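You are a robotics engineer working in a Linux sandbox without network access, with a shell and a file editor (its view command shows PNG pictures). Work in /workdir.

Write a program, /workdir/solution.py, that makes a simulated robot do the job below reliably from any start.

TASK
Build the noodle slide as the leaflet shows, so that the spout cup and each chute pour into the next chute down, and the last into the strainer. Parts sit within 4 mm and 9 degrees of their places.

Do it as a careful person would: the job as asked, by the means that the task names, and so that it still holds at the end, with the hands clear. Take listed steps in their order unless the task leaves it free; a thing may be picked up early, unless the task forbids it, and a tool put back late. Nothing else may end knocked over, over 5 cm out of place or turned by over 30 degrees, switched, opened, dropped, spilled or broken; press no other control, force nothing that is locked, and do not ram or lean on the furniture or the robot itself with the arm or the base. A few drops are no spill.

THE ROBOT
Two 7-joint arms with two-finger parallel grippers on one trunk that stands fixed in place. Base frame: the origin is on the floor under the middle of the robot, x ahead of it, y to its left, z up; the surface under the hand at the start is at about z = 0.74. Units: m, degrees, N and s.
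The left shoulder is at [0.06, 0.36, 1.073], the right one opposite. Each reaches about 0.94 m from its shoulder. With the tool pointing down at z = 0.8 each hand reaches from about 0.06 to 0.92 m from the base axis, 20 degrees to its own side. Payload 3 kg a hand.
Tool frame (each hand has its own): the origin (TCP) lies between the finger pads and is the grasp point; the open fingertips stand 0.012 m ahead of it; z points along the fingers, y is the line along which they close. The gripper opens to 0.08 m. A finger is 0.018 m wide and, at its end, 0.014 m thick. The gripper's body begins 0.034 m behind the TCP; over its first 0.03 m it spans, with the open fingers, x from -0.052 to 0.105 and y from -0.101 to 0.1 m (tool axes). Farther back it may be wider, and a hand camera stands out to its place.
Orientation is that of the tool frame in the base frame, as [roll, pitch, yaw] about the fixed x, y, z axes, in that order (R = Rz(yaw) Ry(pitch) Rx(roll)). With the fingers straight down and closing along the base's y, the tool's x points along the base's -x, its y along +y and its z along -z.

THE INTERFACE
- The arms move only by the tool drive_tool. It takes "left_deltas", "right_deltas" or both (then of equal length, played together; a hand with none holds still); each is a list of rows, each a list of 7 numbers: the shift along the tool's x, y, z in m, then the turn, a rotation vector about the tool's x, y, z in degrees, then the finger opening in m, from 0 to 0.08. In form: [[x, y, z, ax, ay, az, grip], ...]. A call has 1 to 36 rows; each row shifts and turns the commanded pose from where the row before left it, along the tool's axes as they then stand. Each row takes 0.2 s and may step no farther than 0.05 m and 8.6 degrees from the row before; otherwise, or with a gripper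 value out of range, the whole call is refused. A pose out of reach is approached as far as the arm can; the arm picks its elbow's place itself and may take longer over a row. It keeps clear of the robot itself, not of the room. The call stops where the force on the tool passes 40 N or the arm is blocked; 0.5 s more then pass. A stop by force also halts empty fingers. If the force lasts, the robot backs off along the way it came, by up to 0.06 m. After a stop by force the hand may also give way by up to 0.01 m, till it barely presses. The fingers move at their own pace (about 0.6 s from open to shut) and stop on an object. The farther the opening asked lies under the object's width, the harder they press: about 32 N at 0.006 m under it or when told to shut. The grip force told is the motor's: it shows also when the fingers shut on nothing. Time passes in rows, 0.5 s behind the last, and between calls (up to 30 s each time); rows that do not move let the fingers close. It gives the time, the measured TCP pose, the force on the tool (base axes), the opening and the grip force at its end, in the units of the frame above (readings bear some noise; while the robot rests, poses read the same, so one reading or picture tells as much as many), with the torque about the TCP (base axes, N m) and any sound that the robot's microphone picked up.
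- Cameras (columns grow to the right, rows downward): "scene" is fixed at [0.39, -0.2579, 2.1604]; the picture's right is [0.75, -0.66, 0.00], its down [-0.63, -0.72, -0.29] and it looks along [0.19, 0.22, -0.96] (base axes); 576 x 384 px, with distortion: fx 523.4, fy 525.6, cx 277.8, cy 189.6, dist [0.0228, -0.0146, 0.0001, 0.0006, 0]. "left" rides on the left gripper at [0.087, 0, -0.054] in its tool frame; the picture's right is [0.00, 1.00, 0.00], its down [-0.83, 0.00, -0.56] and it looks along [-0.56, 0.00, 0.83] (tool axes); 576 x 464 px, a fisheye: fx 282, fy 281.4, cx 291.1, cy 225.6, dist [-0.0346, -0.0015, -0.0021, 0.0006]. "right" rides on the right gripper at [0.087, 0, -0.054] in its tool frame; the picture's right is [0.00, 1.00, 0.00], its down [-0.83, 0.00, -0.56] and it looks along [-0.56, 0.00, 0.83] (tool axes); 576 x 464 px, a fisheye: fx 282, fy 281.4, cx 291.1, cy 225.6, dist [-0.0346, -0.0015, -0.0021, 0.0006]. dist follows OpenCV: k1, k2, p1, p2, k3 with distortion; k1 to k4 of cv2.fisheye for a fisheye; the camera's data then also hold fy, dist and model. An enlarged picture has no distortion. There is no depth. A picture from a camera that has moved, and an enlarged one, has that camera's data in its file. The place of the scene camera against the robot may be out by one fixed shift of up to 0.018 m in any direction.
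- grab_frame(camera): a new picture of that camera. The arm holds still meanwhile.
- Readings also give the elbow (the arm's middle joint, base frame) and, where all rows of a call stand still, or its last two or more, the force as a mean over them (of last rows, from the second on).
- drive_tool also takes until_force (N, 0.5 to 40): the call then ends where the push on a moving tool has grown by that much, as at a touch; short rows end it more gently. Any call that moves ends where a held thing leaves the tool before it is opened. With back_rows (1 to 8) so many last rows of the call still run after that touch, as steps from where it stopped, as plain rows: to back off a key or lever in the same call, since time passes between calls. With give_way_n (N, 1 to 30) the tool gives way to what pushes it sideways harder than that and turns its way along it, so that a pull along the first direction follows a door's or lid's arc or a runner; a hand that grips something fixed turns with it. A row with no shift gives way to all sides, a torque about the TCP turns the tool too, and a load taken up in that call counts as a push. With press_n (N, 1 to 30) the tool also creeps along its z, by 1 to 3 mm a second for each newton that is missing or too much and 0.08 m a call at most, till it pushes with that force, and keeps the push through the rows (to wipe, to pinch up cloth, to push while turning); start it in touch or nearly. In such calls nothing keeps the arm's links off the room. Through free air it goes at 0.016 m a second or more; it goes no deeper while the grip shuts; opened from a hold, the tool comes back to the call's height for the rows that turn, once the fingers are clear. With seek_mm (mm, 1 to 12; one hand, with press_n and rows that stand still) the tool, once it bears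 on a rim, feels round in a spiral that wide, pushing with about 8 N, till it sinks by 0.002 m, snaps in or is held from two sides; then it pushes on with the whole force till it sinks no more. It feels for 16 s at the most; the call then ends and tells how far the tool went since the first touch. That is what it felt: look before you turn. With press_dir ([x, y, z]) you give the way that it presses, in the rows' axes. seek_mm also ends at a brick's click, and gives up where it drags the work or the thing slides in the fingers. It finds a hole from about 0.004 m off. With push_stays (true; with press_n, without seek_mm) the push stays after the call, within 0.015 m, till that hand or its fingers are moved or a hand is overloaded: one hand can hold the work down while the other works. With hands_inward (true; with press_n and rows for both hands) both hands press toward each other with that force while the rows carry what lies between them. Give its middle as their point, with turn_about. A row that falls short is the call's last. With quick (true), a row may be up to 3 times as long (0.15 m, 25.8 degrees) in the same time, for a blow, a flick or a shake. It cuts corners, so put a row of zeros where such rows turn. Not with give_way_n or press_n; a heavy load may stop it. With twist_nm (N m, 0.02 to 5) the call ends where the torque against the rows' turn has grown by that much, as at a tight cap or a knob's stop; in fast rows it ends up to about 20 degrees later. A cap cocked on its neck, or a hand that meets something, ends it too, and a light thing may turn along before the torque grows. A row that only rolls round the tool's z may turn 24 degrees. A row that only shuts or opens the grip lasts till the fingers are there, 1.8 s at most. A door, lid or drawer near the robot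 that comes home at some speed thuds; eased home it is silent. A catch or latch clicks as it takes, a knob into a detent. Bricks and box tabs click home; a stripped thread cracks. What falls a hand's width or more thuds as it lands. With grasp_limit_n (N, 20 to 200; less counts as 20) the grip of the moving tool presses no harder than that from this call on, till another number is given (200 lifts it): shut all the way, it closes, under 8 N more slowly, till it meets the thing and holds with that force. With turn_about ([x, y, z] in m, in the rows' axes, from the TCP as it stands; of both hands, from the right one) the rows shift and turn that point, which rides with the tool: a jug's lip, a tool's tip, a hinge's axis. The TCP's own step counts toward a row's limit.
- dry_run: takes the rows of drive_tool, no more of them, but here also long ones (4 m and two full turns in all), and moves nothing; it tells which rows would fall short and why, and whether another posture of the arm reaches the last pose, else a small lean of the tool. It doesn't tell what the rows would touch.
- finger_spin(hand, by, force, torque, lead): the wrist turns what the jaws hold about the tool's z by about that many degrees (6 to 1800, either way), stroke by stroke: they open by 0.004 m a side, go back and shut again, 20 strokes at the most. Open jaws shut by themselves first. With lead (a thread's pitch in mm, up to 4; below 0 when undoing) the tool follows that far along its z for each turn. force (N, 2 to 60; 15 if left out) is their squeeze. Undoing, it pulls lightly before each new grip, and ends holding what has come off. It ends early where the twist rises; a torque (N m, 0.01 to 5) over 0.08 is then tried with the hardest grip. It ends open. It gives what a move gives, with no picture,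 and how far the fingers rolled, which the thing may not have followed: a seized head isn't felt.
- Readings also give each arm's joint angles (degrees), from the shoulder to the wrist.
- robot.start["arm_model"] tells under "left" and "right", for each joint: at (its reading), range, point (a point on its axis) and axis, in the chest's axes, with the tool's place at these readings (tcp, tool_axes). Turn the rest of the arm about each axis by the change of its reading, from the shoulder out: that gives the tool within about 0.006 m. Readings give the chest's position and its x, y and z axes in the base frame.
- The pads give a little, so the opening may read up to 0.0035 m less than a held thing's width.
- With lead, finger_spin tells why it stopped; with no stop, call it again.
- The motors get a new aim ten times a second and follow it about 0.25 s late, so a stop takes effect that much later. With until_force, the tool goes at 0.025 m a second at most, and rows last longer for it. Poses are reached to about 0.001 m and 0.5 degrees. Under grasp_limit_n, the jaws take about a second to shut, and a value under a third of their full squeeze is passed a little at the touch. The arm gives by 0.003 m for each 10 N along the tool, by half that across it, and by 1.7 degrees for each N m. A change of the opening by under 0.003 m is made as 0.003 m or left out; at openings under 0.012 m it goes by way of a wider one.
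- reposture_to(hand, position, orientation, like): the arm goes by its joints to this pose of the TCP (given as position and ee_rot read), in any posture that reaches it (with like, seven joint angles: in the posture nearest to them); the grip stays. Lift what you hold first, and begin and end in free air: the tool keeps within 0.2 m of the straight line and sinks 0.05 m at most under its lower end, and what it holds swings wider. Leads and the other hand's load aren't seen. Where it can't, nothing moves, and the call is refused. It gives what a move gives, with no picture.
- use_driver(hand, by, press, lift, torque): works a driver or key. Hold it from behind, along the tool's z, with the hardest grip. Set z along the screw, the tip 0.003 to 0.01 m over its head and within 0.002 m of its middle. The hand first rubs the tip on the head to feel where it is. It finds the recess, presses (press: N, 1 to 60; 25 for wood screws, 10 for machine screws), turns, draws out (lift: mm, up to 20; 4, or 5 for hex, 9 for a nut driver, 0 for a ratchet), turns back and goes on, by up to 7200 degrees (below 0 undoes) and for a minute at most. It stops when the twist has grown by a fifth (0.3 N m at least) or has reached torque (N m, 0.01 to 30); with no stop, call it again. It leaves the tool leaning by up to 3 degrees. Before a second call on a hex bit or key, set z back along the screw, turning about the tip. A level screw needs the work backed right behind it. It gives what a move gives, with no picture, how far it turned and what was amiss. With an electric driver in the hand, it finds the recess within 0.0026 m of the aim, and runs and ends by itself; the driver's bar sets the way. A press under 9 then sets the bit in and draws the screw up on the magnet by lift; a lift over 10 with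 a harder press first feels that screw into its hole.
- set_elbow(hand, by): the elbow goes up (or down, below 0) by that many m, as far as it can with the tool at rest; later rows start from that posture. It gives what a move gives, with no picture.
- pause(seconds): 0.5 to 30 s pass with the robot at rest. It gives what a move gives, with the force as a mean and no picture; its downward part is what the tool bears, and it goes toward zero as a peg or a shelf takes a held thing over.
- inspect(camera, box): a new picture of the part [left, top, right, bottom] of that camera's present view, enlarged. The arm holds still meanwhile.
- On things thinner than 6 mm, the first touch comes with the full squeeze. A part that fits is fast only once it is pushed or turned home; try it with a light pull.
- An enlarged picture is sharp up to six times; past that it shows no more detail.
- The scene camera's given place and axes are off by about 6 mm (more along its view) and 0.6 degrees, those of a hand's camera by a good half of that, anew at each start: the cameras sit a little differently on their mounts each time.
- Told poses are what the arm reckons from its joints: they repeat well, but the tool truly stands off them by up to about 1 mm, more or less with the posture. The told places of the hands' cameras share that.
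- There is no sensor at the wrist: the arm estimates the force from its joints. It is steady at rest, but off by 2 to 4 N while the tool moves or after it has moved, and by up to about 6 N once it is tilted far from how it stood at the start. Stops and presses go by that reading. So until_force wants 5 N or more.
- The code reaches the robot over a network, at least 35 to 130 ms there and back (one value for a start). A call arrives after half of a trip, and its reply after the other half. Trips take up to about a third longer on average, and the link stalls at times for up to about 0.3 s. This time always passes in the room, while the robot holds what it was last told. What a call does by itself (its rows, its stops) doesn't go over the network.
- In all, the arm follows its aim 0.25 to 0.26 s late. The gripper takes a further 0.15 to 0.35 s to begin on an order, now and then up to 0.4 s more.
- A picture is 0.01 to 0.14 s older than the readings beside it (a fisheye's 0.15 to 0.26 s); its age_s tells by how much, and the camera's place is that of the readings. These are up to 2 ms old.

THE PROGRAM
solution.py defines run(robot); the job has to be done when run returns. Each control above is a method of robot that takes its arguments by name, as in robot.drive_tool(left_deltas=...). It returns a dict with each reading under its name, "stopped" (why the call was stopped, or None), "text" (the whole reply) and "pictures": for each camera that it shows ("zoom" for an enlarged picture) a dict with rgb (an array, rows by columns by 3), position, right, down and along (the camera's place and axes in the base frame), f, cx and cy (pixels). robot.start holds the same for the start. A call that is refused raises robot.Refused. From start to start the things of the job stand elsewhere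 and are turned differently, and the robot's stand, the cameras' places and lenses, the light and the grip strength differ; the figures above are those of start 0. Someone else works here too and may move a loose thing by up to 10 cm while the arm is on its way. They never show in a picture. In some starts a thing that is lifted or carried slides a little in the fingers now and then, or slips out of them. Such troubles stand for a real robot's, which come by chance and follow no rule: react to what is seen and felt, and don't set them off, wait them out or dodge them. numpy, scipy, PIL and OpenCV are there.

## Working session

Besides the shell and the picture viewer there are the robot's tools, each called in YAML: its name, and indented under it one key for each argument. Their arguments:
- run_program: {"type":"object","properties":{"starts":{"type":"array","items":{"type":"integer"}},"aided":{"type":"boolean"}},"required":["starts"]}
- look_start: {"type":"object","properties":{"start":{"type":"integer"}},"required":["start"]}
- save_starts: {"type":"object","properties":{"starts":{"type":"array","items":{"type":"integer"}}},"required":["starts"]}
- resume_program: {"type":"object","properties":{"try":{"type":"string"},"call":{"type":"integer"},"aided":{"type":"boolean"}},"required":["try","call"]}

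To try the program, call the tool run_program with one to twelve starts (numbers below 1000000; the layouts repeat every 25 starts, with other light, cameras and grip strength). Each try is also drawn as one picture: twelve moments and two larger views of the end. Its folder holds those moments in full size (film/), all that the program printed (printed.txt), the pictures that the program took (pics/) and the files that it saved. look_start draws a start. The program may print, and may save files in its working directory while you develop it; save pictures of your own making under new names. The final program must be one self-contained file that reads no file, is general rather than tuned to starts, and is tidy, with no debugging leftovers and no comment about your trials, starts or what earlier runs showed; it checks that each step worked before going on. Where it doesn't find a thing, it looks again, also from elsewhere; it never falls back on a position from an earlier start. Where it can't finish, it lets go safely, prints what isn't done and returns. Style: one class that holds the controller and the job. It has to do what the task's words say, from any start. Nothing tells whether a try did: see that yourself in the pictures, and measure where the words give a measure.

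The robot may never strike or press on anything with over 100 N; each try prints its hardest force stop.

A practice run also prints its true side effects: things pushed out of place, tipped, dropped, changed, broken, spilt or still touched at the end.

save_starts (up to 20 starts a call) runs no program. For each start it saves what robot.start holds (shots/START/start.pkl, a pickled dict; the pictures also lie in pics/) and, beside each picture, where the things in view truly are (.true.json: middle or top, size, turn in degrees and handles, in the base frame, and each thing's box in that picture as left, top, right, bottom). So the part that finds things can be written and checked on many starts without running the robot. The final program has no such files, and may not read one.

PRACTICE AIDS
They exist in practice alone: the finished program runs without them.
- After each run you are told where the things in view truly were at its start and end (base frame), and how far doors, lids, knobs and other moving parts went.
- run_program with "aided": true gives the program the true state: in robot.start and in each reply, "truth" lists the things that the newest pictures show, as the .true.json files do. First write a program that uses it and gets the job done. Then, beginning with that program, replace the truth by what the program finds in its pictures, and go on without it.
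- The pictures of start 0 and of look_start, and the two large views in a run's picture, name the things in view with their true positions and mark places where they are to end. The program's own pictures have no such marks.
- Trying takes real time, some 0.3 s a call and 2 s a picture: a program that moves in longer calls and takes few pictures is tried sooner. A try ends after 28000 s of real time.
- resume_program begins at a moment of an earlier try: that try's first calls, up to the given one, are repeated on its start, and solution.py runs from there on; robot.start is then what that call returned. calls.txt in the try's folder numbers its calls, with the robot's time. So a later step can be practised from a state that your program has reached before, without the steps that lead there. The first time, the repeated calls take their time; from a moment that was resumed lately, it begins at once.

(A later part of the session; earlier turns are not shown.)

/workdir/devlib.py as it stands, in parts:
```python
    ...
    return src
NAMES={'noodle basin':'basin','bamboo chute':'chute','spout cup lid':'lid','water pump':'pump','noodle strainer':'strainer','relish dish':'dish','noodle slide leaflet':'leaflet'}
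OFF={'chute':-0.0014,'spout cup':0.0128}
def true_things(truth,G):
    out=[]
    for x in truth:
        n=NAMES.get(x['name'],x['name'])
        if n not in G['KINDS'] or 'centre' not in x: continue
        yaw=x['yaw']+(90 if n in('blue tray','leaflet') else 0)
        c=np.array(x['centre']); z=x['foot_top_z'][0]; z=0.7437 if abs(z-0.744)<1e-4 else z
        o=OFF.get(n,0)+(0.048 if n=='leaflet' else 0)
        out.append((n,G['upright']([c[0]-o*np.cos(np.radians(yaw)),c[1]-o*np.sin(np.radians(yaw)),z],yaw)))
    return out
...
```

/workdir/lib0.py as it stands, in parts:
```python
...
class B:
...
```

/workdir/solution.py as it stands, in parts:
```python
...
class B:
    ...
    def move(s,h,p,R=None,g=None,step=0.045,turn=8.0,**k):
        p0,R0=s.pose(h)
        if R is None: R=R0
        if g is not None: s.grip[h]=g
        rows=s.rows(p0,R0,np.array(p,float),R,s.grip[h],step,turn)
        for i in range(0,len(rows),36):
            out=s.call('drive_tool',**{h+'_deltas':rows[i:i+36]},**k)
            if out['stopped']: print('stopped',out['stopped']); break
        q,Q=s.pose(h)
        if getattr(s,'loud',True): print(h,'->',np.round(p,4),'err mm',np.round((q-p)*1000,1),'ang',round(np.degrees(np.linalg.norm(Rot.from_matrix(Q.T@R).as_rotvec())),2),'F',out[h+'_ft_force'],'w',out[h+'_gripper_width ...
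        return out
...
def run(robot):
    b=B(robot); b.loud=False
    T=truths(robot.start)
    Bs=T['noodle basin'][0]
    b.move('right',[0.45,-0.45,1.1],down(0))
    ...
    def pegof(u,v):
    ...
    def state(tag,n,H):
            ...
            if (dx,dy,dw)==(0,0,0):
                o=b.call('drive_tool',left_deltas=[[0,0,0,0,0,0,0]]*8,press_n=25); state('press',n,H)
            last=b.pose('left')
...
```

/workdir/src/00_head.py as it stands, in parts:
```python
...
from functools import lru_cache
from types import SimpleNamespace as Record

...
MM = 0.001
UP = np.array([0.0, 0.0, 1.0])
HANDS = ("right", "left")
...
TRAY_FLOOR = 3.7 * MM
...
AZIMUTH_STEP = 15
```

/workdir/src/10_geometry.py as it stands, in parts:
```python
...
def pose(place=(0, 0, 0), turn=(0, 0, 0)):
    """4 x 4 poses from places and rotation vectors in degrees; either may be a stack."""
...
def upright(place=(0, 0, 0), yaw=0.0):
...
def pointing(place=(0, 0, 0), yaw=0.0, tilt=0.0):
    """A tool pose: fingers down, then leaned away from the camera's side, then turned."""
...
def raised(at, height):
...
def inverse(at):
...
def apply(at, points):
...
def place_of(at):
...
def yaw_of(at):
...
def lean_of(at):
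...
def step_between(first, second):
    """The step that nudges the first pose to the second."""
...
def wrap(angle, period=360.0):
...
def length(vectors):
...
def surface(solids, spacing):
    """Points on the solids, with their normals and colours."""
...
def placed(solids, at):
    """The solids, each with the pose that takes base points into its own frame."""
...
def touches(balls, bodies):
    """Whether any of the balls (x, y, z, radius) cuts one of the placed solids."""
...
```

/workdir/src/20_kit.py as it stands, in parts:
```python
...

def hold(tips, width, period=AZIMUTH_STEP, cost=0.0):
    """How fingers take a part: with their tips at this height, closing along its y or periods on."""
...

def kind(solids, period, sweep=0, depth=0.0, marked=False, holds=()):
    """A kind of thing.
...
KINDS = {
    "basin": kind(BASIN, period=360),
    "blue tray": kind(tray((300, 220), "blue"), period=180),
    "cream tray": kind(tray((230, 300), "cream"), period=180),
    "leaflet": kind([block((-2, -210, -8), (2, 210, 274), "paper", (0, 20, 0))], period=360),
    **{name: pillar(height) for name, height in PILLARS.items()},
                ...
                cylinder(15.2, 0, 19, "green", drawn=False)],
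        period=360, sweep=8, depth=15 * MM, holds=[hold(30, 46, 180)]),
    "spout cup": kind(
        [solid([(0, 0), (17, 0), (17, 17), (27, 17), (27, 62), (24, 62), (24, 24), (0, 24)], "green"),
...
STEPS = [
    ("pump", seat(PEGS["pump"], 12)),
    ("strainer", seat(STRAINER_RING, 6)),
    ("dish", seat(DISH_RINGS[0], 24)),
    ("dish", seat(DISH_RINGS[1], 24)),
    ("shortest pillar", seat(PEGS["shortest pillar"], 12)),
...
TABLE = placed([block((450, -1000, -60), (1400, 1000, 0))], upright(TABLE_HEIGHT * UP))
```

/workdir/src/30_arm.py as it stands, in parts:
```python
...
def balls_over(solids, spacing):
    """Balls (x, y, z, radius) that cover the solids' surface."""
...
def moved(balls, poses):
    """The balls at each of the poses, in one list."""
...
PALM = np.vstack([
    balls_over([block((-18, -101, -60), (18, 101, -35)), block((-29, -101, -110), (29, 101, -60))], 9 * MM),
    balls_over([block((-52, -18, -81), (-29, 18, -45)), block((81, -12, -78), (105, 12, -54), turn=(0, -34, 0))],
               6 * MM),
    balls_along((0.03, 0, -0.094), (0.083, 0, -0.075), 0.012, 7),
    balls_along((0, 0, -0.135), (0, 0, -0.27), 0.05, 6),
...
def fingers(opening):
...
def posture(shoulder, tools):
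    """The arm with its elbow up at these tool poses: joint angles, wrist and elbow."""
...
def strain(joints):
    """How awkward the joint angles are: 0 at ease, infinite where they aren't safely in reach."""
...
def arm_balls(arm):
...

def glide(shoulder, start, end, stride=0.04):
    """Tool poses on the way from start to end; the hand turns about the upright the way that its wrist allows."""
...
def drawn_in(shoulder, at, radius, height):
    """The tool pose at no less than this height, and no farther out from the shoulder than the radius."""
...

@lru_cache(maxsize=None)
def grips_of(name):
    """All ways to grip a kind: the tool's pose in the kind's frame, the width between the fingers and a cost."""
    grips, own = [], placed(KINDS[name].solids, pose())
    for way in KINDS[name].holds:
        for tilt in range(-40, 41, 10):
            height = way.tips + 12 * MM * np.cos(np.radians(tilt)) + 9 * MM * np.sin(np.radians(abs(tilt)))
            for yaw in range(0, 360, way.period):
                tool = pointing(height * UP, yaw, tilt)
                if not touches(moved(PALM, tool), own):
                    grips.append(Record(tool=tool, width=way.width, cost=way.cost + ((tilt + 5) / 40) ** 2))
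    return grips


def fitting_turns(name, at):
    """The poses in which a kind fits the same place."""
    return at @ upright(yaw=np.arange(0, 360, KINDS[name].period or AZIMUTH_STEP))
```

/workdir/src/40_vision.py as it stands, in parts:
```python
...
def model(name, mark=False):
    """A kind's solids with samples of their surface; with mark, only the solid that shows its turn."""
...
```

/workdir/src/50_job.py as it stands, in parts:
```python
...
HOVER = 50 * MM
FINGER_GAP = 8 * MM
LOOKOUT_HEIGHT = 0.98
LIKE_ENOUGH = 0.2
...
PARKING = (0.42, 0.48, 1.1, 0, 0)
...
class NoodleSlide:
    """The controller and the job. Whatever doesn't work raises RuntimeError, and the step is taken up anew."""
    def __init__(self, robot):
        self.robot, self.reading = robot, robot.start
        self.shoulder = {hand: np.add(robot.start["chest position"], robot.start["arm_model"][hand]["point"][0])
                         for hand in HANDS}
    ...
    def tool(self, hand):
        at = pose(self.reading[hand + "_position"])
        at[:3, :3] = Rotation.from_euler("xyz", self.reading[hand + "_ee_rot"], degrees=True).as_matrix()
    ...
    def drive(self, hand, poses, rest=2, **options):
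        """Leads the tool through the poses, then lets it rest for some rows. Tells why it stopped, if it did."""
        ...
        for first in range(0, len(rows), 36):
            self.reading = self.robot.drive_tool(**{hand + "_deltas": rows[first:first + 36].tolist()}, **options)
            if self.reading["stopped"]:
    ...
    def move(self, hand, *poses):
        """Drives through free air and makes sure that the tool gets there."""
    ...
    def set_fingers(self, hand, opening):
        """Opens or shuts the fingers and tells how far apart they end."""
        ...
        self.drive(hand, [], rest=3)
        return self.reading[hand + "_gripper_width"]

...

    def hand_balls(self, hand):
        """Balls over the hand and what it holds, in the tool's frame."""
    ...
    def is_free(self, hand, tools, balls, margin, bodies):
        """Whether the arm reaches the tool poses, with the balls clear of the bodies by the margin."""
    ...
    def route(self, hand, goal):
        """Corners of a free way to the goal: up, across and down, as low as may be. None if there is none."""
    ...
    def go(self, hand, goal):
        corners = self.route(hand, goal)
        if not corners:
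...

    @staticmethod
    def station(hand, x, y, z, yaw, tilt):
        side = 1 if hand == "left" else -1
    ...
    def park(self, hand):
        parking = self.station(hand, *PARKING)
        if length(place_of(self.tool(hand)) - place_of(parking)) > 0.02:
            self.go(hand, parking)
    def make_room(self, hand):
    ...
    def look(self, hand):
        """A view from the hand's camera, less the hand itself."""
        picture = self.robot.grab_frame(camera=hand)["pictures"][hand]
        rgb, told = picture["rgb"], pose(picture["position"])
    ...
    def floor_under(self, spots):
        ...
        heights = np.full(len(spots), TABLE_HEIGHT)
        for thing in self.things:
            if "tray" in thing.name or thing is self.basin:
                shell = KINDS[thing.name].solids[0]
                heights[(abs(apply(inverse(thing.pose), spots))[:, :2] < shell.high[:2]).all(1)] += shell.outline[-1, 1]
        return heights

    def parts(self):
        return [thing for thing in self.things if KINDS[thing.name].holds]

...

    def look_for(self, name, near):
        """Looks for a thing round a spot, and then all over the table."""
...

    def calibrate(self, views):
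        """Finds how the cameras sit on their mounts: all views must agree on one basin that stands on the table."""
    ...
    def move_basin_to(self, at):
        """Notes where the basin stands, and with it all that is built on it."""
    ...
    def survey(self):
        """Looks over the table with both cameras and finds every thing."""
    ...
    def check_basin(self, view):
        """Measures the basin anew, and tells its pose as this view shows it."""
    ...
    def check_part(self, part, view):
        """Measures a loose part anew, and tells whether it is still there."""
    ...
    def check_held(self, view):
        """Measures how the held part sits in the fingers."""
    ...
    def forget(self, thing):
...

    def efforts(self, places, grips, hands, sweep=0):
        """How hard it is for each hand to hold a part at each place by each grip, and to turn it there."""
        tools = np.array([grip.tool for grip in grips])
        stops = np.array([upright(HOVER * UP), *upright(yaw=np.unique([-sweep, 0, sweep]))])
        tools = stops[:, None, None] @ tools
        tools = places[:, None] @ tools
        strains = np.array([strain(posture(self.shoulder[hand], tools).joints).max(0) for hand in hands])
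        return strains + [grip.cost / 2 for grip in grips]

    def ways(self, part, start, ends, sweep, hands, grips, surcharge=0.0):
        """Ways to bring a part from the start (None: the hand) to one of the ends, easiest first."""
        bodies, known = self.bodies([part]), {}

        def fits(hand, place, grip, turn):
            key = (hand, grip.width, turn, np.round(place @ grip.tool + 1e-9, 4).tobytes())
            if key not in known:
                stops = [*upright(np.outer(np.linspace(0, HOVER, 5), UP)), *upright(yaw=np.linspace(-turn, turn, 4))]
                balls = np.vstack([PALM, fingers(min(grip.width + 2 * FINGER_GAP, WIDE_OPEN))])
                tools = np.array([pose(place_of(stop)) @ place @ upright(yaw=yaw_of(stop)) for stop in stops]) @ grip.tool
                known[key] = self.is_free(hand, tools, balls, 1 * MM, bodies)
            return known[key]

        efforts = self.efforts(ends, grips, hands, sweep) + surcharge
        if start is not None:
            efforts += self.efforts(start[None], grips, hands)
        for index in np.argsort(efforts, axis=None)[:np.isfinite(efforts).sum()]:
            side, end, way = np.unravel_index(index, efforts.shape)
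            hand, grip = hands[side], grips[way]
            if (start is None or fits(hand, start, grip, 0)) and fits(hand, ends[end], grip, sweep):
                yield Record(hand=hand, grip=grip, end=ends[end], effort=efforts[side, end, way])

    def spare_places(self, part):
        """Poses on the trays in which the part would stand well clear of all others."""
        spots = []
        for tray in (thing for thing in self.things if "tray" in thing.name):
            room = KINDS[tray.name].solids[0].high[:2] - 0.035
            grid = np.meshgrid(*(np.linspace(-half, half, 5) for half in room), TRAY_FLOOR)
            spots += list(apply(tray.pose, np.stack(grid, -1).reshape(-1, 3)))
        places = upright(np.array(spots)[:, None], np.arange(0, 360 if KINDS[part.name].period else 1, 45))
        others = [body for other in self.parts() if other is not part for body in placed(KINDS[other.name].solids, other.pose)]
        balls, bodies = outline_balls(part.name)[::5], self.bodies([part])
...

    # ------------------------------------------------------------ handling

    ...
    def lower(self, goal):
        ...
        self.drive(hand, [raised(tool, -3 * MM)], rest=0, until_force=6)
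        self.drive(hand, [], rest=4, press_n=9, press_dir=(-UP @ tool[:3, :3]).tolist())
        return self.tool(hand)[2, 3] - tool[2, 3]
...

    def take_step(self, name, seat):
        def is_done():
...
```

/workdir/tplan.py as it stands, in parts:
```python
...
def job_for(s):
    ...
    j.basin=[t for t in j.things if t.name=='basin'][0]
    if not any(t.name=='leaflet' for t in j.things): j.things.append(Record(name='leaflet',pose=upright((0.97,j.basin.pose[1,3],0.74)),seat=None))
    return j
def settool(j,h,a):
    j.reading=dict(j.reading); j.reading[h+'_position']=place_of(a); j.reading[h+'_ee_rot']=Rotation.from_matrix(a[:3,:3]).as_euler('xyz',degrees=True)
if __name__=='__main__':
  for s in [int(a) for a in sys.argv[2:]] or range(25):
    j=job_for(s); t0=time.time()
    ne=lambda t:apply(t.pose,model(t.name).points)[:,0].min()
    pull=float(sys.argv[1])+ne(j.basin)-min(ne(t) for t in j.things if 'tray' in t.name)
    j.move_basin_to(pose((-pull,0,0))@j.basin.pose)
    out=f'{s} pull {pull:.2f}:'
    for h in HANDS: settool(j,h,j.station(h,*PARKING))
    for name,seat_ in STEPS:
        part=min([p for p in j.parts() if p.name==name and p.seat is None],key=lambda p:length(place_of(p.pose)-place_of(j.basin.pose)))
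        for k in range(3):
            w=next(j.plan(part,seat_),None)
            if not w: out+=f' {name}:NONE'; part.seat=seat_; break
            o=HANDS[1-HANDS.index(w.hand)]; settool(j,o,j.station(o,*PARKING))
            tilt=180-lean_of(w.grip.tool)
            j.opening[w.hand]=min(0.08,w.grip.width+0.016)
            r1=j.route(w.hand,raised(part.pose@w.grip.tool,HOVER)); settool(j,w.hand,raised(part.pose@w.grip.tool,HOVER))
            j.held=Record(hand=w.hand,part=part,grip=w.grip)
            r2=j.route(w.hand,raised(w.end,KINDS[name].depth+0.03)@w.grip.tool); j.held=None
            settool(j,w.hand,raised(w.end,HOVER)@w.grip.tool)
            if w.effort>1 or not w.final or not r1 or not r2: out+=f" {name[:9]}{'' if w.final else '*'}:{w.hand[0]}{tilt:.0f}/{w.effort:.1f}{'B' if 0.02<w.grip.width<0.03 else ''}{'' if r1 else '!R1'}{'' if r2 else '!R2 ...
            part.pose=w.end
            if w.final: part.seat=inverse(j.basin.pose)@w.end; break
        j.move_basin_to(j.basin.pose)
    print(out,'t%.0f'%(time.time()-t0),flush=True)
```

```bash
cd /workdir && python3 - <<'EOF'
k=open('src/20_kit.py').read()
a=k.index('def hold('); b=k.index('def kind(')
k=k[:a]+'''def hold(tips, width, period=AZIMUTH_STEP, cost=0.0, along=0):
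    """How fingers take a part: with their tips at this height and so far along its x, closing along y or periods on."""
    return Record(tips=np.array([along, 0, tips]) * MM, width=width * MM, period=period, cost=cost)


'''+k[b:]
k=k.replace('''period=360, sweep=8, depth=15 * MM, holds=[hold(30, 46, 180)]''','''period=360, sweep=8, depth=15 * MM,
        holds=[hold(30 - 0.14 * along, 46, 180, abs(along) / 15, along) for along in range(-45, 46, 15)]''')
open('src/20_kit.py','w').write(k)

r=open('src/30_arm.py').read()
a=r.index('@lru_cache(maxsize=None)\ndef grips_of'); b=r.index('def fitting_turns')
r=r[:a]+'''@lru_cache(maxsize=None)
def grips_of(name):
    """All ways to grip a kind: the tool's pose in its frame, its width there, the opening to come by, and a cost."""
    grips, own = [], placed(KINDS[name].solids, pose())
    for way in KINDS[name].holds:
        for tilt in range(-50, 51, 10):
            rise = 12 * MM * np.cos(np.radians(tilt)) + 9 * MM * np.sin(np.radians(abs(tilt)))
            cost = way.cost + (tilt / (25 if tilt > 0 else 45)) ** 2
            for tool in pointing(way.tips + rise * UP, np.arange(0, 360, way.period), tilt):
                if not touches(moved(PALM, tool), own):
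                    grips += [Record(tool=tool, width=way.width, opening=way.width + 2 * gap, cost=cost + extra)
                              for gap, extra in ((9 * MM, 0), (4 * MM, 2))]
    return grips


'''+r[b:]
r=r.replace('''def glide(''','''def is_free(shoulder, tools, balls, margin, bodies):
    """Whether the arm reaches the tool poses, with the balls that ride on the tool clear of the bodies by the margin."""
    arm = posture(shoulder, tools)
    return (np.isfinite(strain(arm.joints)).all()
            and not touches(np.vstack([moved(balls + [0, 0, 0, margin], tools), arm_balls(arm)]), bodies + TABLE))


def glide(''')
r=r.replace('''@lru_cache(maxsize=None)
def grips_of''','''def route(shoulder, start, goal, balls, bodies):
    """Corners of a free way to the goal: up, across and down, as low as may be. None if there is none."""
    for height in np.arange(min(start[2, 3], goal[2, 3]), 1.3, 0.025):
        for radius in (1.0, 0.76, 0.64):
            corners = [start, *(drawn_in(shoulder, at, radius, height) for at in (start, goal)), goal]
            if all(is_free(shoulder, glide(shoulder, *corners[leg:leg + 2], 0.015), balls, margin, bodies)
                   for leg, margin in ((1, 12 * MM), (0, 1 * MM), (2, 1 * MM))):
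                return [at for before, at in zip(corners, corners[1:-1]) if not np.allclose(at, before)] + [goal]
    return None


def laden(name, grip):
    """Balls over a hand that holds a part, in the tool's frame."""
    return np.vstack([PALM, fingers(grip.width), moved(outline_balls(name), inverse(grip.tool))])


@lru_cache(maxsize=None)
def outline_balls(name):
    return balls_over(KINDS[name].solids, 5 * MM)


@lru_cache(maxsize=None)
def grips_of''')
open('src/30_arm.py','w').write(r)
v=open('src/40_vision.py').read()
v=v.replace('''@lru_cache(maxsize=None)
def outline_balls(name):
    return balls_over(KINDS[name].solids, 5 * MM)


''','')
open('src/40_vision.py','w').write(v)

j=open('src/50_job.py').read()
a=j.index('    def hand_balls('); b=j.index('    @staticmethod\n    def station')
j=j[:a]+'''    def way_to(self, hand, goal):
        holding = self.held and self.held.hand == hand
        balls = laden(self.held.part.name, self.held.grip) if holding else np.vstack([PALM, fingers(self.opening[hand])])
        return route(self.shoulder[hand], self.tool(hand), goal, balls, self.bodies())

    def go(self, hand, goal):
        corners = self.way_to(hand, goal)
        if not corners:
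            raise RuntimeError(f"the {hand} hand has no free way")
        self.move(hand, *corners)

'''+j[b:]
j=j.replace("self.route(","self.way_to(")
a=j.index('    def efforts('); b=j.index('    # ------------------------------------------------------------ handling')
j=j[:a]+'''    def efforts(self, places, grips, hands, sweep=0):
        """How hard it is for each hand to set a part down at each place by each grip, and to turn it there."""
        tools, which = np.unique([grip.tool for grip in grips], axis=0, return_inverse=True)
        stops = np.array([upright(HOVER * UP), *upright(yaw=np.unique([-sweep, 0, sweep]))])
        tools = places[:, None] @ stops[:, None, None] @ tools
        strains = np.array([strain(posture(self.shoulder[hand], tools).joints).max(0) for hand in hands])
        return strains[..., which.ravel()] + [grip.cost / 2 for grip in grips]

    def ways(self, part, start, ends, sweep, hands, grips, surcharge=0.0):
        """Ways to bring a part from the start (None: from the hand) to one of the ends, easiest first."""
        bodies, known, routes_left = self.bodies([part]), {}, 8

        def fits(hand, place, grip, turn):
            key = (hand, grip.opening, turn, np.round(place @ grip.tool + 1e-9, 4).tobytes())
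            if key not in known:
                places = [*raised(place, np.linspace(0, HOVER, 5)), *place @ upright(yaw=np.linspace(-turn, turn, 4))]
                balls = np.vstack([PALM, fingers(grip.opening)])
                known[key] = is_free(self.shoulder[hand], places @ grip.tool, balls, 1 * MM, bodies)
            return known[key]

        efforts = self.efforts(ends, grips, hands, sweep) + surcharge
        if start is not None:
            efforts += self.efforts(start[None], grips, hands)
        for index in np.argsort(efforts, axis=None)[:np.isfinite(efforts).sum()]:
            side, end, way = np.unravel_index(index, efforts.shape)
            hand, grip = hands[side], grips[way]
            if routes_left and (start is None or fits(hand, start, grip, 0)) and fits(hand, ends[end], grip, sweep):
                lifted = self.tool(hand) if start is None else raised(start @ grip.tool, HOVER)
                corners = route(self.shoulder[hand], lifted, raised(ends[end] @ grip.tool, HOVER), laden(part.name, grip), bodies)
                if corners:
                    yield Record(part=part, hand=hand, grip=grip, end=ends[end], corners=corners, effort=efforts[side, end, way])
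                routes_left -= 1

    def spare_places(self, part):
        """Poses on the trays in which the part would stand clear of all others."""
        balls, period, places = outline_balls(part.name)[::7], KINDS[part.name].period, []
        others = self.bodies([part, *(thing for thing in self.things if "tray" in thing.name)])
        for tray in (thing for thing in self.things if "tray" in thing.name):
            room = KINDS[tray.name].solids[0].high[:2] - 0.035
            spots = np.stack(np.meshgrid(*(np.arange(-half, half, 0.02) for half in room), TRAY_FLOOR), -1)
            turns = upright(yaw=np.arange(0, max(period, 1), 45))
            free = [at for at in (tray.pose @ pose(spots.reshape(-1, 1, 3)) @ turns).reshape(-1, 4, 4)
                    if not touches(moved(balls + [0, 0, 0, 0.02], at), others)]
            places += [free[index] for index in np.random.default_rng(0).permutation(len(free))[:40]]
        return np.reshape(places, (-1, 4, 4))

    def plan(self, parts, seat):
        """The easiest way to bring one of the parts to the seat, or to a spare place from which there is a way on."""
        name = parts[0].name
        sweep, goals, all_grips = KINDS[name].sweep, fitting_turns(name, self.basin.pose @ seat), grips_of(name)
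        hands, grips = ((self.held.hand,), [self.held.grip]) if self.held else (HANDS, all_grips)
        starts = [None if self.held else part.pose for part in parts]
        ways = [way for part, start in zip(parts, starts) for way in islice(self.ways(part, start, goals, sweep, hands, grips), 1)]
        direct = min(ways, key=lambda way: way.effort, default=None)
        if direct and (self.held or direct.effort < DETOUR_EFFORT):
            return Record(**vars(direct), final=True)
        last_leg = self.efforts(goals, all_grips, HANDS, sweep).min(1, keepdims=True)
        for part, start in zip(parts, starts):
            places = self.spare_places(part)
            onward = (self.efforts(places, all_grips, HANDS) + last_leg).min((0, 2))[:, None] + DETOUR_EFFORT
            for way in self.ways(part, start, places, 0, hands, grips, onward):
                if direct and direct.effort < way.effort:
                    break
                if any(self.ways(part, way.end, goals, sweep, HANDS, all_grips)):
                    return Record(**vars(way), final=False)
        if not direct:
            raise RuntimeError(f"there is no way to bring the {name} to its seat")
        return Record(**vars(direct), final=True)

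    def best_basin_shift(self):
        """How to slide the basin, toward the table's edge and between the trays, for the hands to reach its seats."""
        def near_edge(thing):
            return apply(thing.pose, model(thing.name).points)[:, 0].min()

        def effort(shift):
            if touches(moved(rim, pose(np.outer([0.3, 0.6, 1], shift)) @ self.basin.pose), bodies) and shift.any():
                return np.inf
            total = 8 * length(shift)
            for name, seat in STEPS:
                side = np.mean([part.pose[1, 3] for part in self.parts() if part.name == name])
                goals = fitting_turns(name, pose(shift) @ self.basin.pose @ seat)[:4 if KINDS[name].period else 1]
                total += min(self.efforts(goals, grips_of(name), (HANDS[side > 0],), min(KINDS[name].sweep, 8)).min(), 8)
            return total

        rim, bodies = outline_balls("basin")[::9] + [0, 0, 0, 0.01], self.bodies([self.basin])
        most = near_edge(self.basin) - min(near_edge(thing) for thing in self.things if "tray" in thing.name) + 0.02
        return min((np.array([-pull, aside, 0]) for pull in np.linspace(0, max(most, 0), 4)
                    for aside in np.arange(-4, 5) * 0.015), key=effort)

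'''+j[b:]
j=j.replace("HANDS[side > 0]","HANDS[int(side > 0)]")
j=j.replace("FINGER_GAP = 8 * MM\n","DETOUR_EFFORT = 5.0\n")
open('src/50_job.py','w').write(j)
h=open('src/00_head.py').read()
h=h.replace("from types","from itertools import islice\nfrom types")
open('src/00_head.py','w').write(h)
t=open('tplan.py').read()
t=t[:t.index("if __name__")]+'''if __name__=='__main__':
  for s in [int(a) for a in sys.argv[1:]] or range(25):
    j=job_for(s); t0=time.time()
    sh=j.best_basin_shift()
    j.move_basin_to(pose(sh)@j.basin.pose)
    out=f'{s} shift {sh[:2]} t{time.time()-t0:.0f}:'
    for h in HANDS: settool(j,h,j.station(h,*PARKING))
    for name,seat_ in STEPS:
        for k in range(3):
            parts=[p for p in j.parts() if p.name==name and p.seat is None]
            try: w=j.plan(parts,seat_)
            except RuntimeError: out+=f' {name}:NONE'; parts[0].seat=seat_; break
            part=w.part
            o=HANDS[1-HANDS.index(w.hand)]; settool(j,o,j.station(o,*PARKING))
            tilt=(180-lean_of(w.grip.tool))*np.sign(-w.grip.tool[2,0])
            j.opening[w.hand]=w.grip.opening
            r1=j.way_to(w.hand,raised(part.pose@w.grip.tool,HOVER))
            settool(j,w.hand,raised(w.end,HOVER)@w.grip.tool)
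            if w.effort>2 or not w.final or not r1: out+=f" {name[:9]}{'' if w.final else '*'}:{w.hand[0]}{tilt:.0f}/{w.effort:.1f}{'B' if 0.02<w.grip.width<0.03 else ''}{'N' if w.grip.opening-w.grip.width<0.01 else ''}{'@%.0f'%(1000*w.grip.tool[0,3]) if w.grip.tool[0,3] else ''}{'' if r1 else '!R1'}"
            part.pose=w.end
            if w.final: part.seat=inverse(j.basin.pose)@w.end; break
        j.move_basin_to(j.basin.pose)
    print(out,'t%.0f'%(time.time()-t0),flush=True)
'''
open('tplan.py','w').write(t)
EOF
export OMP_NUM_THREADS=1 OPENBLAS_NUM_THREADS=1; (timeout 570 python3 tplan.py $(seq 0 12) > v/p0.txt 2>&1 &  timeout 570 python3 tplan.py $(seq 13 24) > v/p1.txt 2>&1; wait); cat v/p0.txt v/p1.txt
```

```text
0 shift [-0.1  -0.01] t1: t5
1 shift [-0.09 -0.01] t1: spout cup:r-40/3.7 t4
2 shift [-0.09  0.01] t1: t4
3 shift [-0.  0.] t0: dish:r-30/2.3 shortest *:l10/8.6B chute*:l0/5.9 short pillar:NONE chute:NONE chute:l-30/3.3@15 t8
4 shift [-0.1  0. ] t1: t5
5 shift [-0.1  0. ] t1: chute:l0/4.9@-45 t6
6 shift [-0.  0.] t0: pump:NONE strainer:r-40/4.0 tall pill:l-30/3.1B chute*:l0/5.2 tallest pillar:NONE spout cup*:r-40/11.5 spout cup:r-40/2.5 lid:r-50/2.1 t30
7 shift [-0.12  0.  ] t0: spout cup*:r-30/5.5 t6
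8 shift [-0.14  0.  ] t1: t5
9 shift [-0.08  0.  ] t1: t5
10 shift [-0.  0.] t0: pump:NONE tall pill*:l0/5.0 chute*:l0/5.0 tallest p*:l0/5.7 t8
11 shift [-0.11  0.  ] t1: pump:r-30/5.4 chute:l10/4.6@-15 spout cup*:r-50/8.2 t9
12 shift [-0.12 -0.03] t1: spout cup*:r0/5.0 t7
13 shift [-0.12  0.  ] t1: chute:r0/3.0@45 chute:l0/2.9@-30 t6
14 shift [-0.16  0.03] t0: t4
15 shift [-0.  0.] t0: pump:NONE strainer*:r0/5.6 chute:l0/3.0@45 chute*:l-20/5.4 tallest pillar:NONE spout cup*:r-20/9.5 spout cup:r40/5.2 lid:r-50/2.9 t51
16 shift [-0.08 -0.01] t1: t6
17 shift [-0.13 -0.01] t1: chute:l0/5.8N@-45 chute:l0/2.1N t12
18 shift [-0.  0.] t0: pump:NONE strainer*:r0/11.3 strainer:l-50/6.3 tallest pillar:NONE spout cup:r40/10.1 t39
19 shift [-0.09  0.03] t1: t5
20 shift [-0.11  0.  ] t0: chute:l-10/2.5 chute:l-30/2.1 spout cup:r30/3.7 t5
21 shift [-0.12 -0.01] t0: chute:l0/3.0N@15 spout cup*:r-30/7.4 t6
22 shift [-0.13  0.  ] t1: chute:r-10/3.0@-45 t7
23 shift [-0.  0.] t0: pump:NONE strainer:r-40/2.3 tallest p*:l0/5.4 t6
24 shift [-0.15 -0.01] t1: chute:l0/2.4@30 t6
```

```bash
cd /workdir && cat > t4.py <<'EOF'
from tplan import *
from scipy.spatial import cKDTree
for s in range(25):
    j=job_for(s)
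    tr=[t for t in j.things if 'tray' in t.name]
    P=lambda t,a=None:apply(t.pose if a is None else a,surface(KINDS[t.name].solids[:1],2*MM)[0])
    trees=[cKDTree(P(t)[:,:2]) for t in tr]; B=P(j.basin)[:,:2]; B=B[::3]
    print(s,'yaw %.0f'%yaw_of(j.basin.pose),'near %.3f'%B[:,0].min(),[(t.name[:4],'%.3f'%P(t)[:,0].min(),'%.0f'%yaw_of(t.pose)) for t in tr],[[int(1000*k.query(B-[d,0])[0].min()) for d in (0,0.04,0.08,0.12)] for k in trees])
EOF
python3 t4.py
```

```text
0 yaw -92 near 0.650 [('blue', '0.545', '0'), ('crea', '0.525', '2')] [[38, 37, 37, 37], [23, 22, 21, 19]]
1 yaw -91 near 0.646 [('crea', '0.526', '-5')] [[55, 55, 56, 57]]
2 yaw -87 near 0.650 [('crea', '0.529', '3'), ('blue', '0.545', '0')] [[48, 46, 44, 42], [17, 17, 17, 17]]
3 yaw -10 near 0.663 [('crea', '0.590', '0'), ('blue', '0.589', '-3')] [[69, 69, 69, 69], [41, 34, 31, 29]]
4 yaw -87 near 0.624 [('crea', '0.540', '0'), ('blue', '0.545', '0')] [[23, 21, 20, 20], [30, 30, 30, 31]]
5 yaw -94 near 0.618 [('crea', '0.542', '0'), ('blue', '0.545', '0')] [[21, 21, 21, 23], [40, 40, 40, 40]]
6 yaw -167 near 0.623 [('crea', '0.594', '0')] [[44, 35, 26, 26]]
7 yaw -87 near 0.636 [('crea', '0.540', '0'), ('blue', '0.545', '0')] [[29, 27, 25, 25], [25, 25, 25, 25]]
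8 yaw -83 near 0.646 [('blue', '0.543', '0'), ('crea', '0.526', '-5')] [[19, 19, 19, 19], [31, 26, 21, 20]]
9 yaw -91 near 0.637 [('blue', '0.545', '0'), ('crea', '0.540', '0')] [[23, 23, 23, 23], [33, 33, 33, 33]]
10 yaw 178 near 0.643 [('crea', '0.589', '1')] [[80, 79, 80, 81]]
11 yaw -90 near 0.675 [('crea', '0.585', '-3'), ('blue', '0.595', '0')] [[24, 24, 25, 27], [30, 30, 30, 30]]
12 yaw -94 near 0.633 [('blue', '0.544', '4'), ('crea', '0.529', '3')] [[44, 46, 49, 52], [29, 27, 25, 24]]
13 yaw -93 near 0.626 [('crea', '0.522', '0'), ('blue', '0.545', '0')] [[26, 26, 26, 26], [36, 36, 36, 36]]
14 yaw -94 near 0.716 [('blue', '0.595', '0'), ('crea', '0.577', '-2')] [[20, 17, 17, 17], [38, 40, 41, 43]]
15 yaw -171 near 0.617 [('blue', '0.528', '5'), ('crea', '0.525', '1')] [[83, 87, 90, 94], [71, 65, 59, 52]]
16 yaw -84 near 0.633 [('crea', '0.527', '1'), ('blue', '0.545', '0')] [[38, 34, 30, 29], [50, 50, 50, 50]]
17 yaw -99 near 0.648 [('blue', '0.541', '-1'), ('crea', '0.536', '-2')] [[34, 31, 31, 30], [24, 25, 27, 28]]
18 yaw 167 near 0.637 [('crea', '0.581', '-1'), ('blue', '0.595', '0')] [[30, 30, 31, 34], [101, 97, 97, 97]]
19 yaw 172 near 0.597 [('blue', '0.543', '-1'), ('crea', '0.523', '0')] [[44, 38, 37, 37], [79, 79, 79, 80]]
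20 yaw -94 near 0.673 [('crea', '0.585', '2'), ('blue', '0.595', '0')] [[22, 21, 20, 20], [36, 36, 36, 36]]
21 yaw -92 near 0.690 [('crea', '0.590', '0'), ('blue', '0.595', '0')] [[22, 22, 22, 23], [31, 30, 30, 30]]
22 yaw -91 near 0.645 [('blue', '0.556', '-4'), ('crea', '0.534', '1')] [[35, 32, 30, 29], [22, 21, 21, 20]]
23 yaw 166 near 0.606 [('crea', '0.527', '-4'), ('blue', '0.541', '1')] [[48, 51, 54, 57], [67, 57, 57, 58]]
24 yaw -88 near 0.678 [('crea', '0.546', '1'), ('blue', '0.544', '0')] [[29, 28, 26, 25], [27, 27, 27, 27]]
```

```bash
cd /workdir && python3 - <<'EOF'
t=open('tplan.py').read()
t=t.replace("pose=upright((0.97,j.basin.pose[1,3],0.74)),seat=None))","""pose=upright((max(0.97,apply(j.basin.pose,model('basin').points)[:,0].max()+0.025),j.basin.pose[1,3],0.74)),seat=None))
    if not any(t.name=='blue tray' for t in j.things):
        c=[t for t in j.things if t.name=='cream tray'][0]; ys=[t.pose[1,3] for t in j.things if t.name in('pump','dish','lid','strainer','spout cup')]
        j.things.append(Record(name='blue tray',pose=upright((0.745 if c.pose[0,3]>0.68 else 0.695,(min(ys)+max(ys))/2,0.74)),seat=None))""")
open('tplan.py','w').write(t)
j=open('src/50_job.py').read()
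j=j.replace("rim, bodies = outline_balls(\"basin\")[::9] + [0, 0, 0, 0.01], self.bodies([self.basin])","""rim = outline_balls("basin")[::9] + [0, 0, 0, 0.01]
        bodies = self.bodies([self.basin, *(thing for thing in self.things if thing.name == "leaflet")])""")
open('src/50_job.py','w').write(j)
EOF
export OMP_NUM_THREADS=1 OPENBLAS_NUM_THREADS=1; (timeout 570 python3 tplan.py 3 6 10 19 > v/p0.txt 2>&1 &  timeout 570 python3 tplan.py 15 18 23 1 > v/p1.txt 2>&1; wait); cat v/p0.txt v/p1.txt
```

```text
3 shift [-0.09  0.03] t2: chute*:l0/10.5 chute:r-50/5.5@30 t10
6 shift [-0.05  0.01] t2: pump:NONE tallest p*:l0/6.0 spout cup*:r-40/8.9 t11
10 shift [-0.07  0.06] t3: pump:r-40/10.5 tallest p*:l0/5.2 t20
19 shift [-0.09  0.03] t2: t7
15 shift [-0.11 -0.04] t3: chute:l0/3.0@45 chute:l0/2.6@-30 t8
18 shift [-0.08 -0.03] t2: pump:r30/4.9 spout cup:r40/7.8 t9
23 shift [-0.1   0.03] t2: t7
1 shift [-0.14  0.04] t0: spout cup*:r-20/5.2 t6
```

```bash
cd /workdir && python3 - <<'EOF'
j=open('src/50_job.py').read()
a=j.index('    def spare_places('); b=j.index('    def plan(')
j=j[:a]+'''    def spare_places(self, part):
        """Poses on the trays in which the part would stand clear of all others."""
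        trays, balls, places = self.trays(), outline_balls(part.name)[::7] + [0, 0, 0, 0.02], []
        chance, others = np.random.default_rng(0), self.bodies([part, *trays])
        for tray in trays:
            spots = chance.uniform(-1, 1, (1500, 3)) * (KINDS[tray.name].solids[0].high - 0.04) * [1, 1, 0]
            tried = raised(tray.pose, TRAY_FLOOR) @ upright(spots, chance.uniform(0, 360, len(spots)))
            places += islice((at for at in tried if not touches(moved(balls, at), others)), 90)
        return np.reshape(places, (-1, 4, 4))

'''+j[b:]
j=j.replace('''    def parts(self):
''','''    def trays(self):
        return [thing for thing in self.things if "tray" in thing.name]

    def parts(self):
''')
j=j.replace('''min(near_edge(thing) for thing in self.things if "tray" in thing.name) + 0.02''','''min(near_edge(tray) for tray in self.trays()) + 0.02''')
j=j.replace('''        for thing in self.things:
            if "tray" in thing.name or thing is self.basin:
                shell = KINDS[thing.name].solids[0]
                heights[(abs(apply(inverse(thing.pose), spots))[:, :2] < shell.high[:2]).all(1)] += shell.outline[-1, 1]
''','''        for thing in [self.basin, *self.trays()]:
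            shell = KINDS[thing.name].solids[0]
            heights[(abs(apply(inverse(thing.pose), spots))[:, :2] < shell.high[:2]).all(1)] += shell.outline[-1, 1]
''')
a=j.index('    # ------------------------------------------------------------ handling')
j=j[:a]+'''    # ------------------------------------------------------------ handling

    def descend(self, hand, tool):
        """Lowers the empty hand to a pose; it comes back up if it meets anything on the way."""
        self.move(hand, raised(tool, HOVER))
        if self.drive(hand, [tool], rest=1, until_force=7):
            self.move(hand, raised(tool, HOVER))
            raise RuntimeError(f"the {hand} hand met something on its way down")

    def let_go(self, hand, opening):
        self.held = None
        self.set_fingers(hand, opening)
        self.move(hand, raised(self.tool(hand), HOVER))

    def pull_basin(self):
        """Slides the basin by its near wall to where the hands reach all of it."""
        shift = self.best_basin_shift()
        if not shift.any():
            return
        square = upright(yaw=wrap(yaw_of(self.basin.pose), 90) - yaw_of(self.basin.pose))
        wall = (BASIN_HALF @ abs(square[:2, 0]) - 1.5) * MM
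        grips = square @ pointing((-wall, 0, 28 * MM), np.array([-90, 90]))
        efforts = np.array([strain(posture(self.shoulder[hand], self.basin.pose @ grips).joints) for hand in HANDS])
        side, index = np.unravel_index(np.argmin(efforts), efforts.shape)
        hand, grip = HANDS[side], grips[index]
        self.make_room(hand)
        self.opening[hand] = 22 * MM
        self.go(hand, raised(self.basin.pose @ grip, HOVER))
        self.check_basin(self.look(hand))
        self.descend(hand, self.basin.pose @ grip)
        self.set_fingers(hand, 0)
        self.drive(hand, [pose(shift) @ self.tool(hand)], until_force=25)
        self.move_basin_to(self.tool(hand) @ inverse(grip))
        self.let_go(hand, 18 * MM)
        self.check_basin(self.look(hand))

    def fetch(self, parts, seat):
        """Picks one of the parts up, by a grip that will bring it on."""
        way = self.plan(parts, seat)
        part, hand, grip = way.part, way.hand, way.grip
        self.make_room(hand)
        self.opening[hand] = min(grip.opening, WIDE_OPEN)
        self.go(hand, raised(part.pose @ grip.tool, HOVER))
        if not self.check_part(part, self.look(hand)):
            self.forget(part)
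            self.look_for(part.name, place_of(part.pose))
            raise RuntimeError(f"the {part.name} wasn't where it had been")
        self.descend(hand, part.pose @ grip.tool)
        if abs(self.set_fingers(hand, 0) - grip.width) > 4 * MM:
            self.let_go(hand, grip.opening)
            raise RuntimeError(f"the fingers didn't close on the {part.name}")
        self.held = Record(hand=hand, part=part, grip=Record(**vars(grip)))
        self.move(hand, raised(self.tool(hand), HOVER))

    def lower(self, goal):
        """Lowers the held part till it bears on something, and tells how far it then is above the goal."""
        hand, tool = self.held.hand, goal @ self.held.grip.tool
        self.drive(hand, [raised(tool, -3 * MM)], rest=0, until_force=6)
        self.drive(hand, [], rest=4, press_n=9, press_dir=(-UP @ tool[:3, :3]).tolist())
        return self.tool(hand)[2, 3] - tool[2, 3]

    def deliver(self, seat):
        """Puts the held part on its seat, or down where another grip can take it over."""
        hand, part, grip = self.held.hand, self.held.part, self.held.grip
        depth, sweep = KINDS[part.name].depth, KINDS[part.name].sweep
        way = self.plan([part], seat)
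        self.move(hand, *way.corners)
        if not way.final:
            self.check_held(self.look(hand))
            self.move(hand, raised(way.end, 10 * MM) @ grip.tool)
            self.lower(way.end)
            part.pose = way.end
            self.let_go(hand, grip.opening)
            return
        turned_seat = inverse(self.basin.pose) @ way.end
        for height in (10 * MM, 3 * MM):
            view = self.look(hand)
            self.check_held(view)
            goal = self.check_basin(view) @ turned_seat
            self.move(hand, raised(goal, depth + height) @ grip.tool)
        for turn in sorted(range(-sweep, sweep + 1, 4), key=abs):
            turned = goal @ upright(yaw=turn)
            self.move(hand, raised(turned, depth + 2 * MM) @ grip.tool)
            if self.lower(turned) < depth / 3:
                break
            self.move(hand, raised(turned, depth + 2 * MM) @ grip.tool)
        else:
            self.move(hand, raised(goal, HOVER) @ grip.tool)
            raise RuntimeError(f"the {part.name} didn't sink into its seat")
        part.seat = turned_seat
        self.move_basin_to(self.basin.pose)
        self.let_go(hand, grip.opening)
        self.check_basin(self.look(hand))

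    def take_step(self, name, seat):
        def is_done():
            return any(part.seat is not None and part.name == name and np.allclose(place_of(part.seat), place_of(seat))
                       for part in self.parts())

        for _ in range(4):
            try:
                if not self.held:
                    self.fetch([part for part in self.parts() if part.name == name and part.seat is None], seat)
                self.deliver(seat)
            except RuntimeError as trouble:
                print(trouble)
            if is_done():
                return
        raise RuntimeError(f"the {name} isn't in its place")

    def run(self):
        self.survey()
        self.pull_basin()
        for name, seat in STEPS:
            self.take_step(name, seat)
        for hand in HANDS:
            self.park(hand)


def run(robot):
    NoodleSlide(robot).run()
'''
j=j.replace('''        if length(place_of(self.tool(hand)) - place_of(parking)) > 0.02:''','''        if length(place_of(self.tool(hand)) - place_of(parking)) > 0.02:''')
open('src/50_job.py','w').write(j)
EOF
cat > dev_tail.py <<'EOF'


# ======================= DEV ONLY
import pickle as _pk, time as _t, traceback as _tb, functools as _ft
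np.set_printoptions(precision=1, suppress=True, linewidth=220)
_NAMES={'noodle basin':'basin','bamboo chute':'chute','spout cup lid':'lid','water pump':'pump','noodle strainer':'strainer','relish dish':'dish','noodle slide leaflet':'leaflet'}
_D=Record(truth=[],log=open('log.txt','w'),pics=[],job=None,calls=0,clock=0,depth=0)
def _L(*a):
    print('%4d %6.1f'%(_D.calls,_D.clock),' '*_D.depth,*a,file=_D.log,flush=True)
def _true(name,near):
    best=None
    for x in _D.truth or []:
        if _NAMES.get(x['name'],x['name'])==name and 'centre' in x:
            yaw=x['yaw']+(90 if name in('blue tray','leaflet') else 0); o={'chute':-0.0014,'spout cup':0.0128,'leaflet':0.048}.get(name,0)
            a=upright([x['centre'][0]-o*np.cos(np.radians(yaw)),x['centre'][1]-o*np.sin(np.radians(yaw)),x['foot_top_z'][0]],yaw)
            d=length(place_of(a)-place_of(near))
            if best is None or d<best[0]: best=(d,a,x)
    return best
def _err(name,at):
    b=_true(name,at)
    if not b: return 'no truth'
    mid=apply(at,model(name).middle*[0,0,1])[0]; e=mid-place_of(b[1]); e[2]=at[2,3]-b[1][2,3]
    return 'err %s yaw %.1f lean %.1f/%s'%(e*1000,wrap(yaw_of(at)-yaw_of(b[1]),KINDS[name].period or 90) if KINDS[name].period or name=='pump' else 0,lean_of(at),b[2].get('tilt'))
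class _Rob:
    def __init__(s,r): s.r=r; s.start=r.start; s.Refused=r.Refused; _D.truth=r.start.get('truth')
    def __getattr__(s,n):
        def f(**k):
            out=getattr(s.r,n)(**k); _D.calls+=1; _D.clock=out.get('clock',_D.clock)
            if out.get('truth') is not None: _D.truth=out['truth']
            if n=='grab_frame':
                p=dict(out['pictures'][k['camera']]); p['rgb']=cv2.imencode('.png',p['rgb'])[1]
                _D.pics.append(dict(cam=k['camera'],pic=p,truth=out.get('truth'),call=_D.calls,state=_state()))
                _L('PIC',len(_D.pics)-1,k['camera'])
            elif n=='drive_tool':
                h='left' if 'left_deltas' in k else 'right'; o={a:b for a,b in k.items() if 'deltas' not in a and a!='press_dir'}
                extra=[l for l in out['text'].split('\n') if l.strip() and not l.startswith(('left_','right_','chest','clock'))]
                j=_D.job; at=pose(out[h+'_position']); at[:3,:3]=Rotation.from_euler('xyz',out[h+'_ee_rot'],degrees=True).as_matrix()
                dj=np.array(out[h+'_joint angles'])-posture(j.shoulder[h],at).joints
                if o or out['stopped'] or abs(dj).max()>25 or any('sound' in l.lower() for l in extra): _L('drive',h,len(k[h+'_deltas']),o,np.array(out[h+'_position'])*1000,'F',np.array(out[h+'_ft_force']),'w',out[h+'_gripper_width'],'stop:',out['stopped'],[l for l in extra if 'sound' in l.lower()], ('DJ',dj,out[h+'_joint angles']) if abs(dj).max()>25 else '')
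            else: _L(n,k,out['stopped'])
            return out
        return f
def _state():
    j=_D.job
    d={k:v for k,v in vars(j).items() if k not in('robot','reading')}
    d['reading']={k:v for k,v in j.reading.items() if k not in('pictures','text','truth','arm_model')}
    return _pk.dumps(d)
def _wrap(name,after=None):
    f=getattr(NoodleSlide,name)
    def g(self,*a,**k):
        t0=_t.process_time(); _D.depth+=1
        try: r=f(self,*a,**k)
        except Exception as e:
            _D.depth-=1; _L(name,'RAISES',repr(e)); raise
        _D.depth-=1
        _L(name,after(self,a,r) if after else '','cpu %.1f'%(_t.process_time()-t0)); return r
    setattr(NoodleSlide,name,g)
_measure=measure
def measure(name,expected,views,others,play,pivot=None):
    m=_measure(name,expected,views,others,play,pivot)
    if len(views)==1 and (name!='basin' or others): _L('  measure',name,'like %.2f share %.2f'%(m.likeness,m.share),'found',np.round(m.found[0]).astype(int),np.round(m.found[1]).astype(int),'step',step_between(expected,m.pose)*[1e3,1e3,1e3,1,1,1],'sd',np.sqrt(np.diag(m.doubt))*[1e3,1e3,1e3,1,1,1],_err(name,m.pose))
    _D.last=m
    return m
def _way(s,a,w):
    return '%s %s final=%s effort %.1f tilt %.0f open %.0f/%.0f along %.0f'%(w.part.name,w.hand,w.final,w.effort,(180-lean_of(w.grip.tool))*np.sign(-w.grip.tool[2,0]),w.grip.opening*1000,w.grip.width*1000,w.grip.tool[0,3]*1000)
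_wrap('plan',_way)
_wrap('find',lambda s,a,r:(a[0],r and (np.round(place_of(r.pose),3).tolist(),_err(a[0],r.pose))))
_wrap('calibrate',lambda s,a,r:(len(a[0]),[step_between(pose(),m)*[1e3,1e3,1e3,10,10,10] for m in s.mount.values()],_err('basin',s.basin.pose)))
_wrap('best_basin_shift',lambda s,a,r:r*1000)
_wrap('lower',lambda s,a,r:'gap %.1f'%(r*1000)+' '+_err(s.held.part.name,a[0]))
_wrap('fetch',lambda s,a,r:'w %.1f '%(1000*s.reading[s.held.hand+'_gripper_width'])+_err(s.held.part.name,s.tool(s.held.hand)@inverse(s.held.grip.tool)))
_wrap('deliver'); _wrap('look_for',lambda s,a,r:a[0])
_wrap('take_step',lambda s,a,r:'==== '+a[0]+' '+_err(a[0],s.basin.pose@a[1]))
def _verdict():
    T=_D.job.robot.r.grab_frame(camera='scene').get('truth')
    if not T: return
    _D.truth=T; b=_true('basin',pose())[1]; out=[]
    for name,seat in STEPS:
        t=_true(name,b@seat)
        if not t: out.append(name+' unseen'); continue
        e=place_of(t[1])-place_of(b@seat); y=wrap(yaw_of(t[1])-yaw_of(b@seat),KINDS[name].period or 90) if KINDS[name].period or name=='pump' else 0
        _L('END',name,e*1000,'yaw',y,'tilt',t[2].get('tilt'))
        if length(e)>0.003 or abs(y)>6 or t[2].get('tilt',0)>3: out.append('%s %s %.0f'%(name,e*1000,y))
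    print('VERDICT',out or 'ok')
def run(robot):
    _D.job=j=NoodleSlide(_Rob(robot))
    try: j.run()
    except Exception: _L(_tb.format_exc()); print(_tb.format_exc()[-600:])
    _pk.dump(_D.pics,open('pics.pkl','wb'))
    _verdict()
    print('calls',_D.calls,'pics',len(_D.pics),'clock',_D.clock,'cpu %.0f'%_t.process_time())
EOF
cat > mk.sh <<'EOF'
#!/bin/bash
cd /workdir
if [ "$1" = final ]; then cat src/*.py > solution.py; else cat src/*.py dev_tail.py $2 > solution.py; fi
python3 -c "import ast;ast.parse(open('/workdir/solution.py').read())" && wc -l solution.py
EOF
chmod +x mk.sh; ./mk.sh; export OMP_NUM_THREADS=1; timeout 300 python3 tplan.py 6 10 18
```

```text
1408 solution.py
6 shift [-0.05  0.01] t3: pump:NONE tallest p*:l0/6.0 spout cup*:r-40/8.9 t13
10 shift [-0.07  0.06] t3: pump:r-40/10.5 tallest p*:l0/5.2 t21
18 shift [-0.08 -0.03] t2: pump:r30/4.9 spout cup:r40/7.8 t8
```

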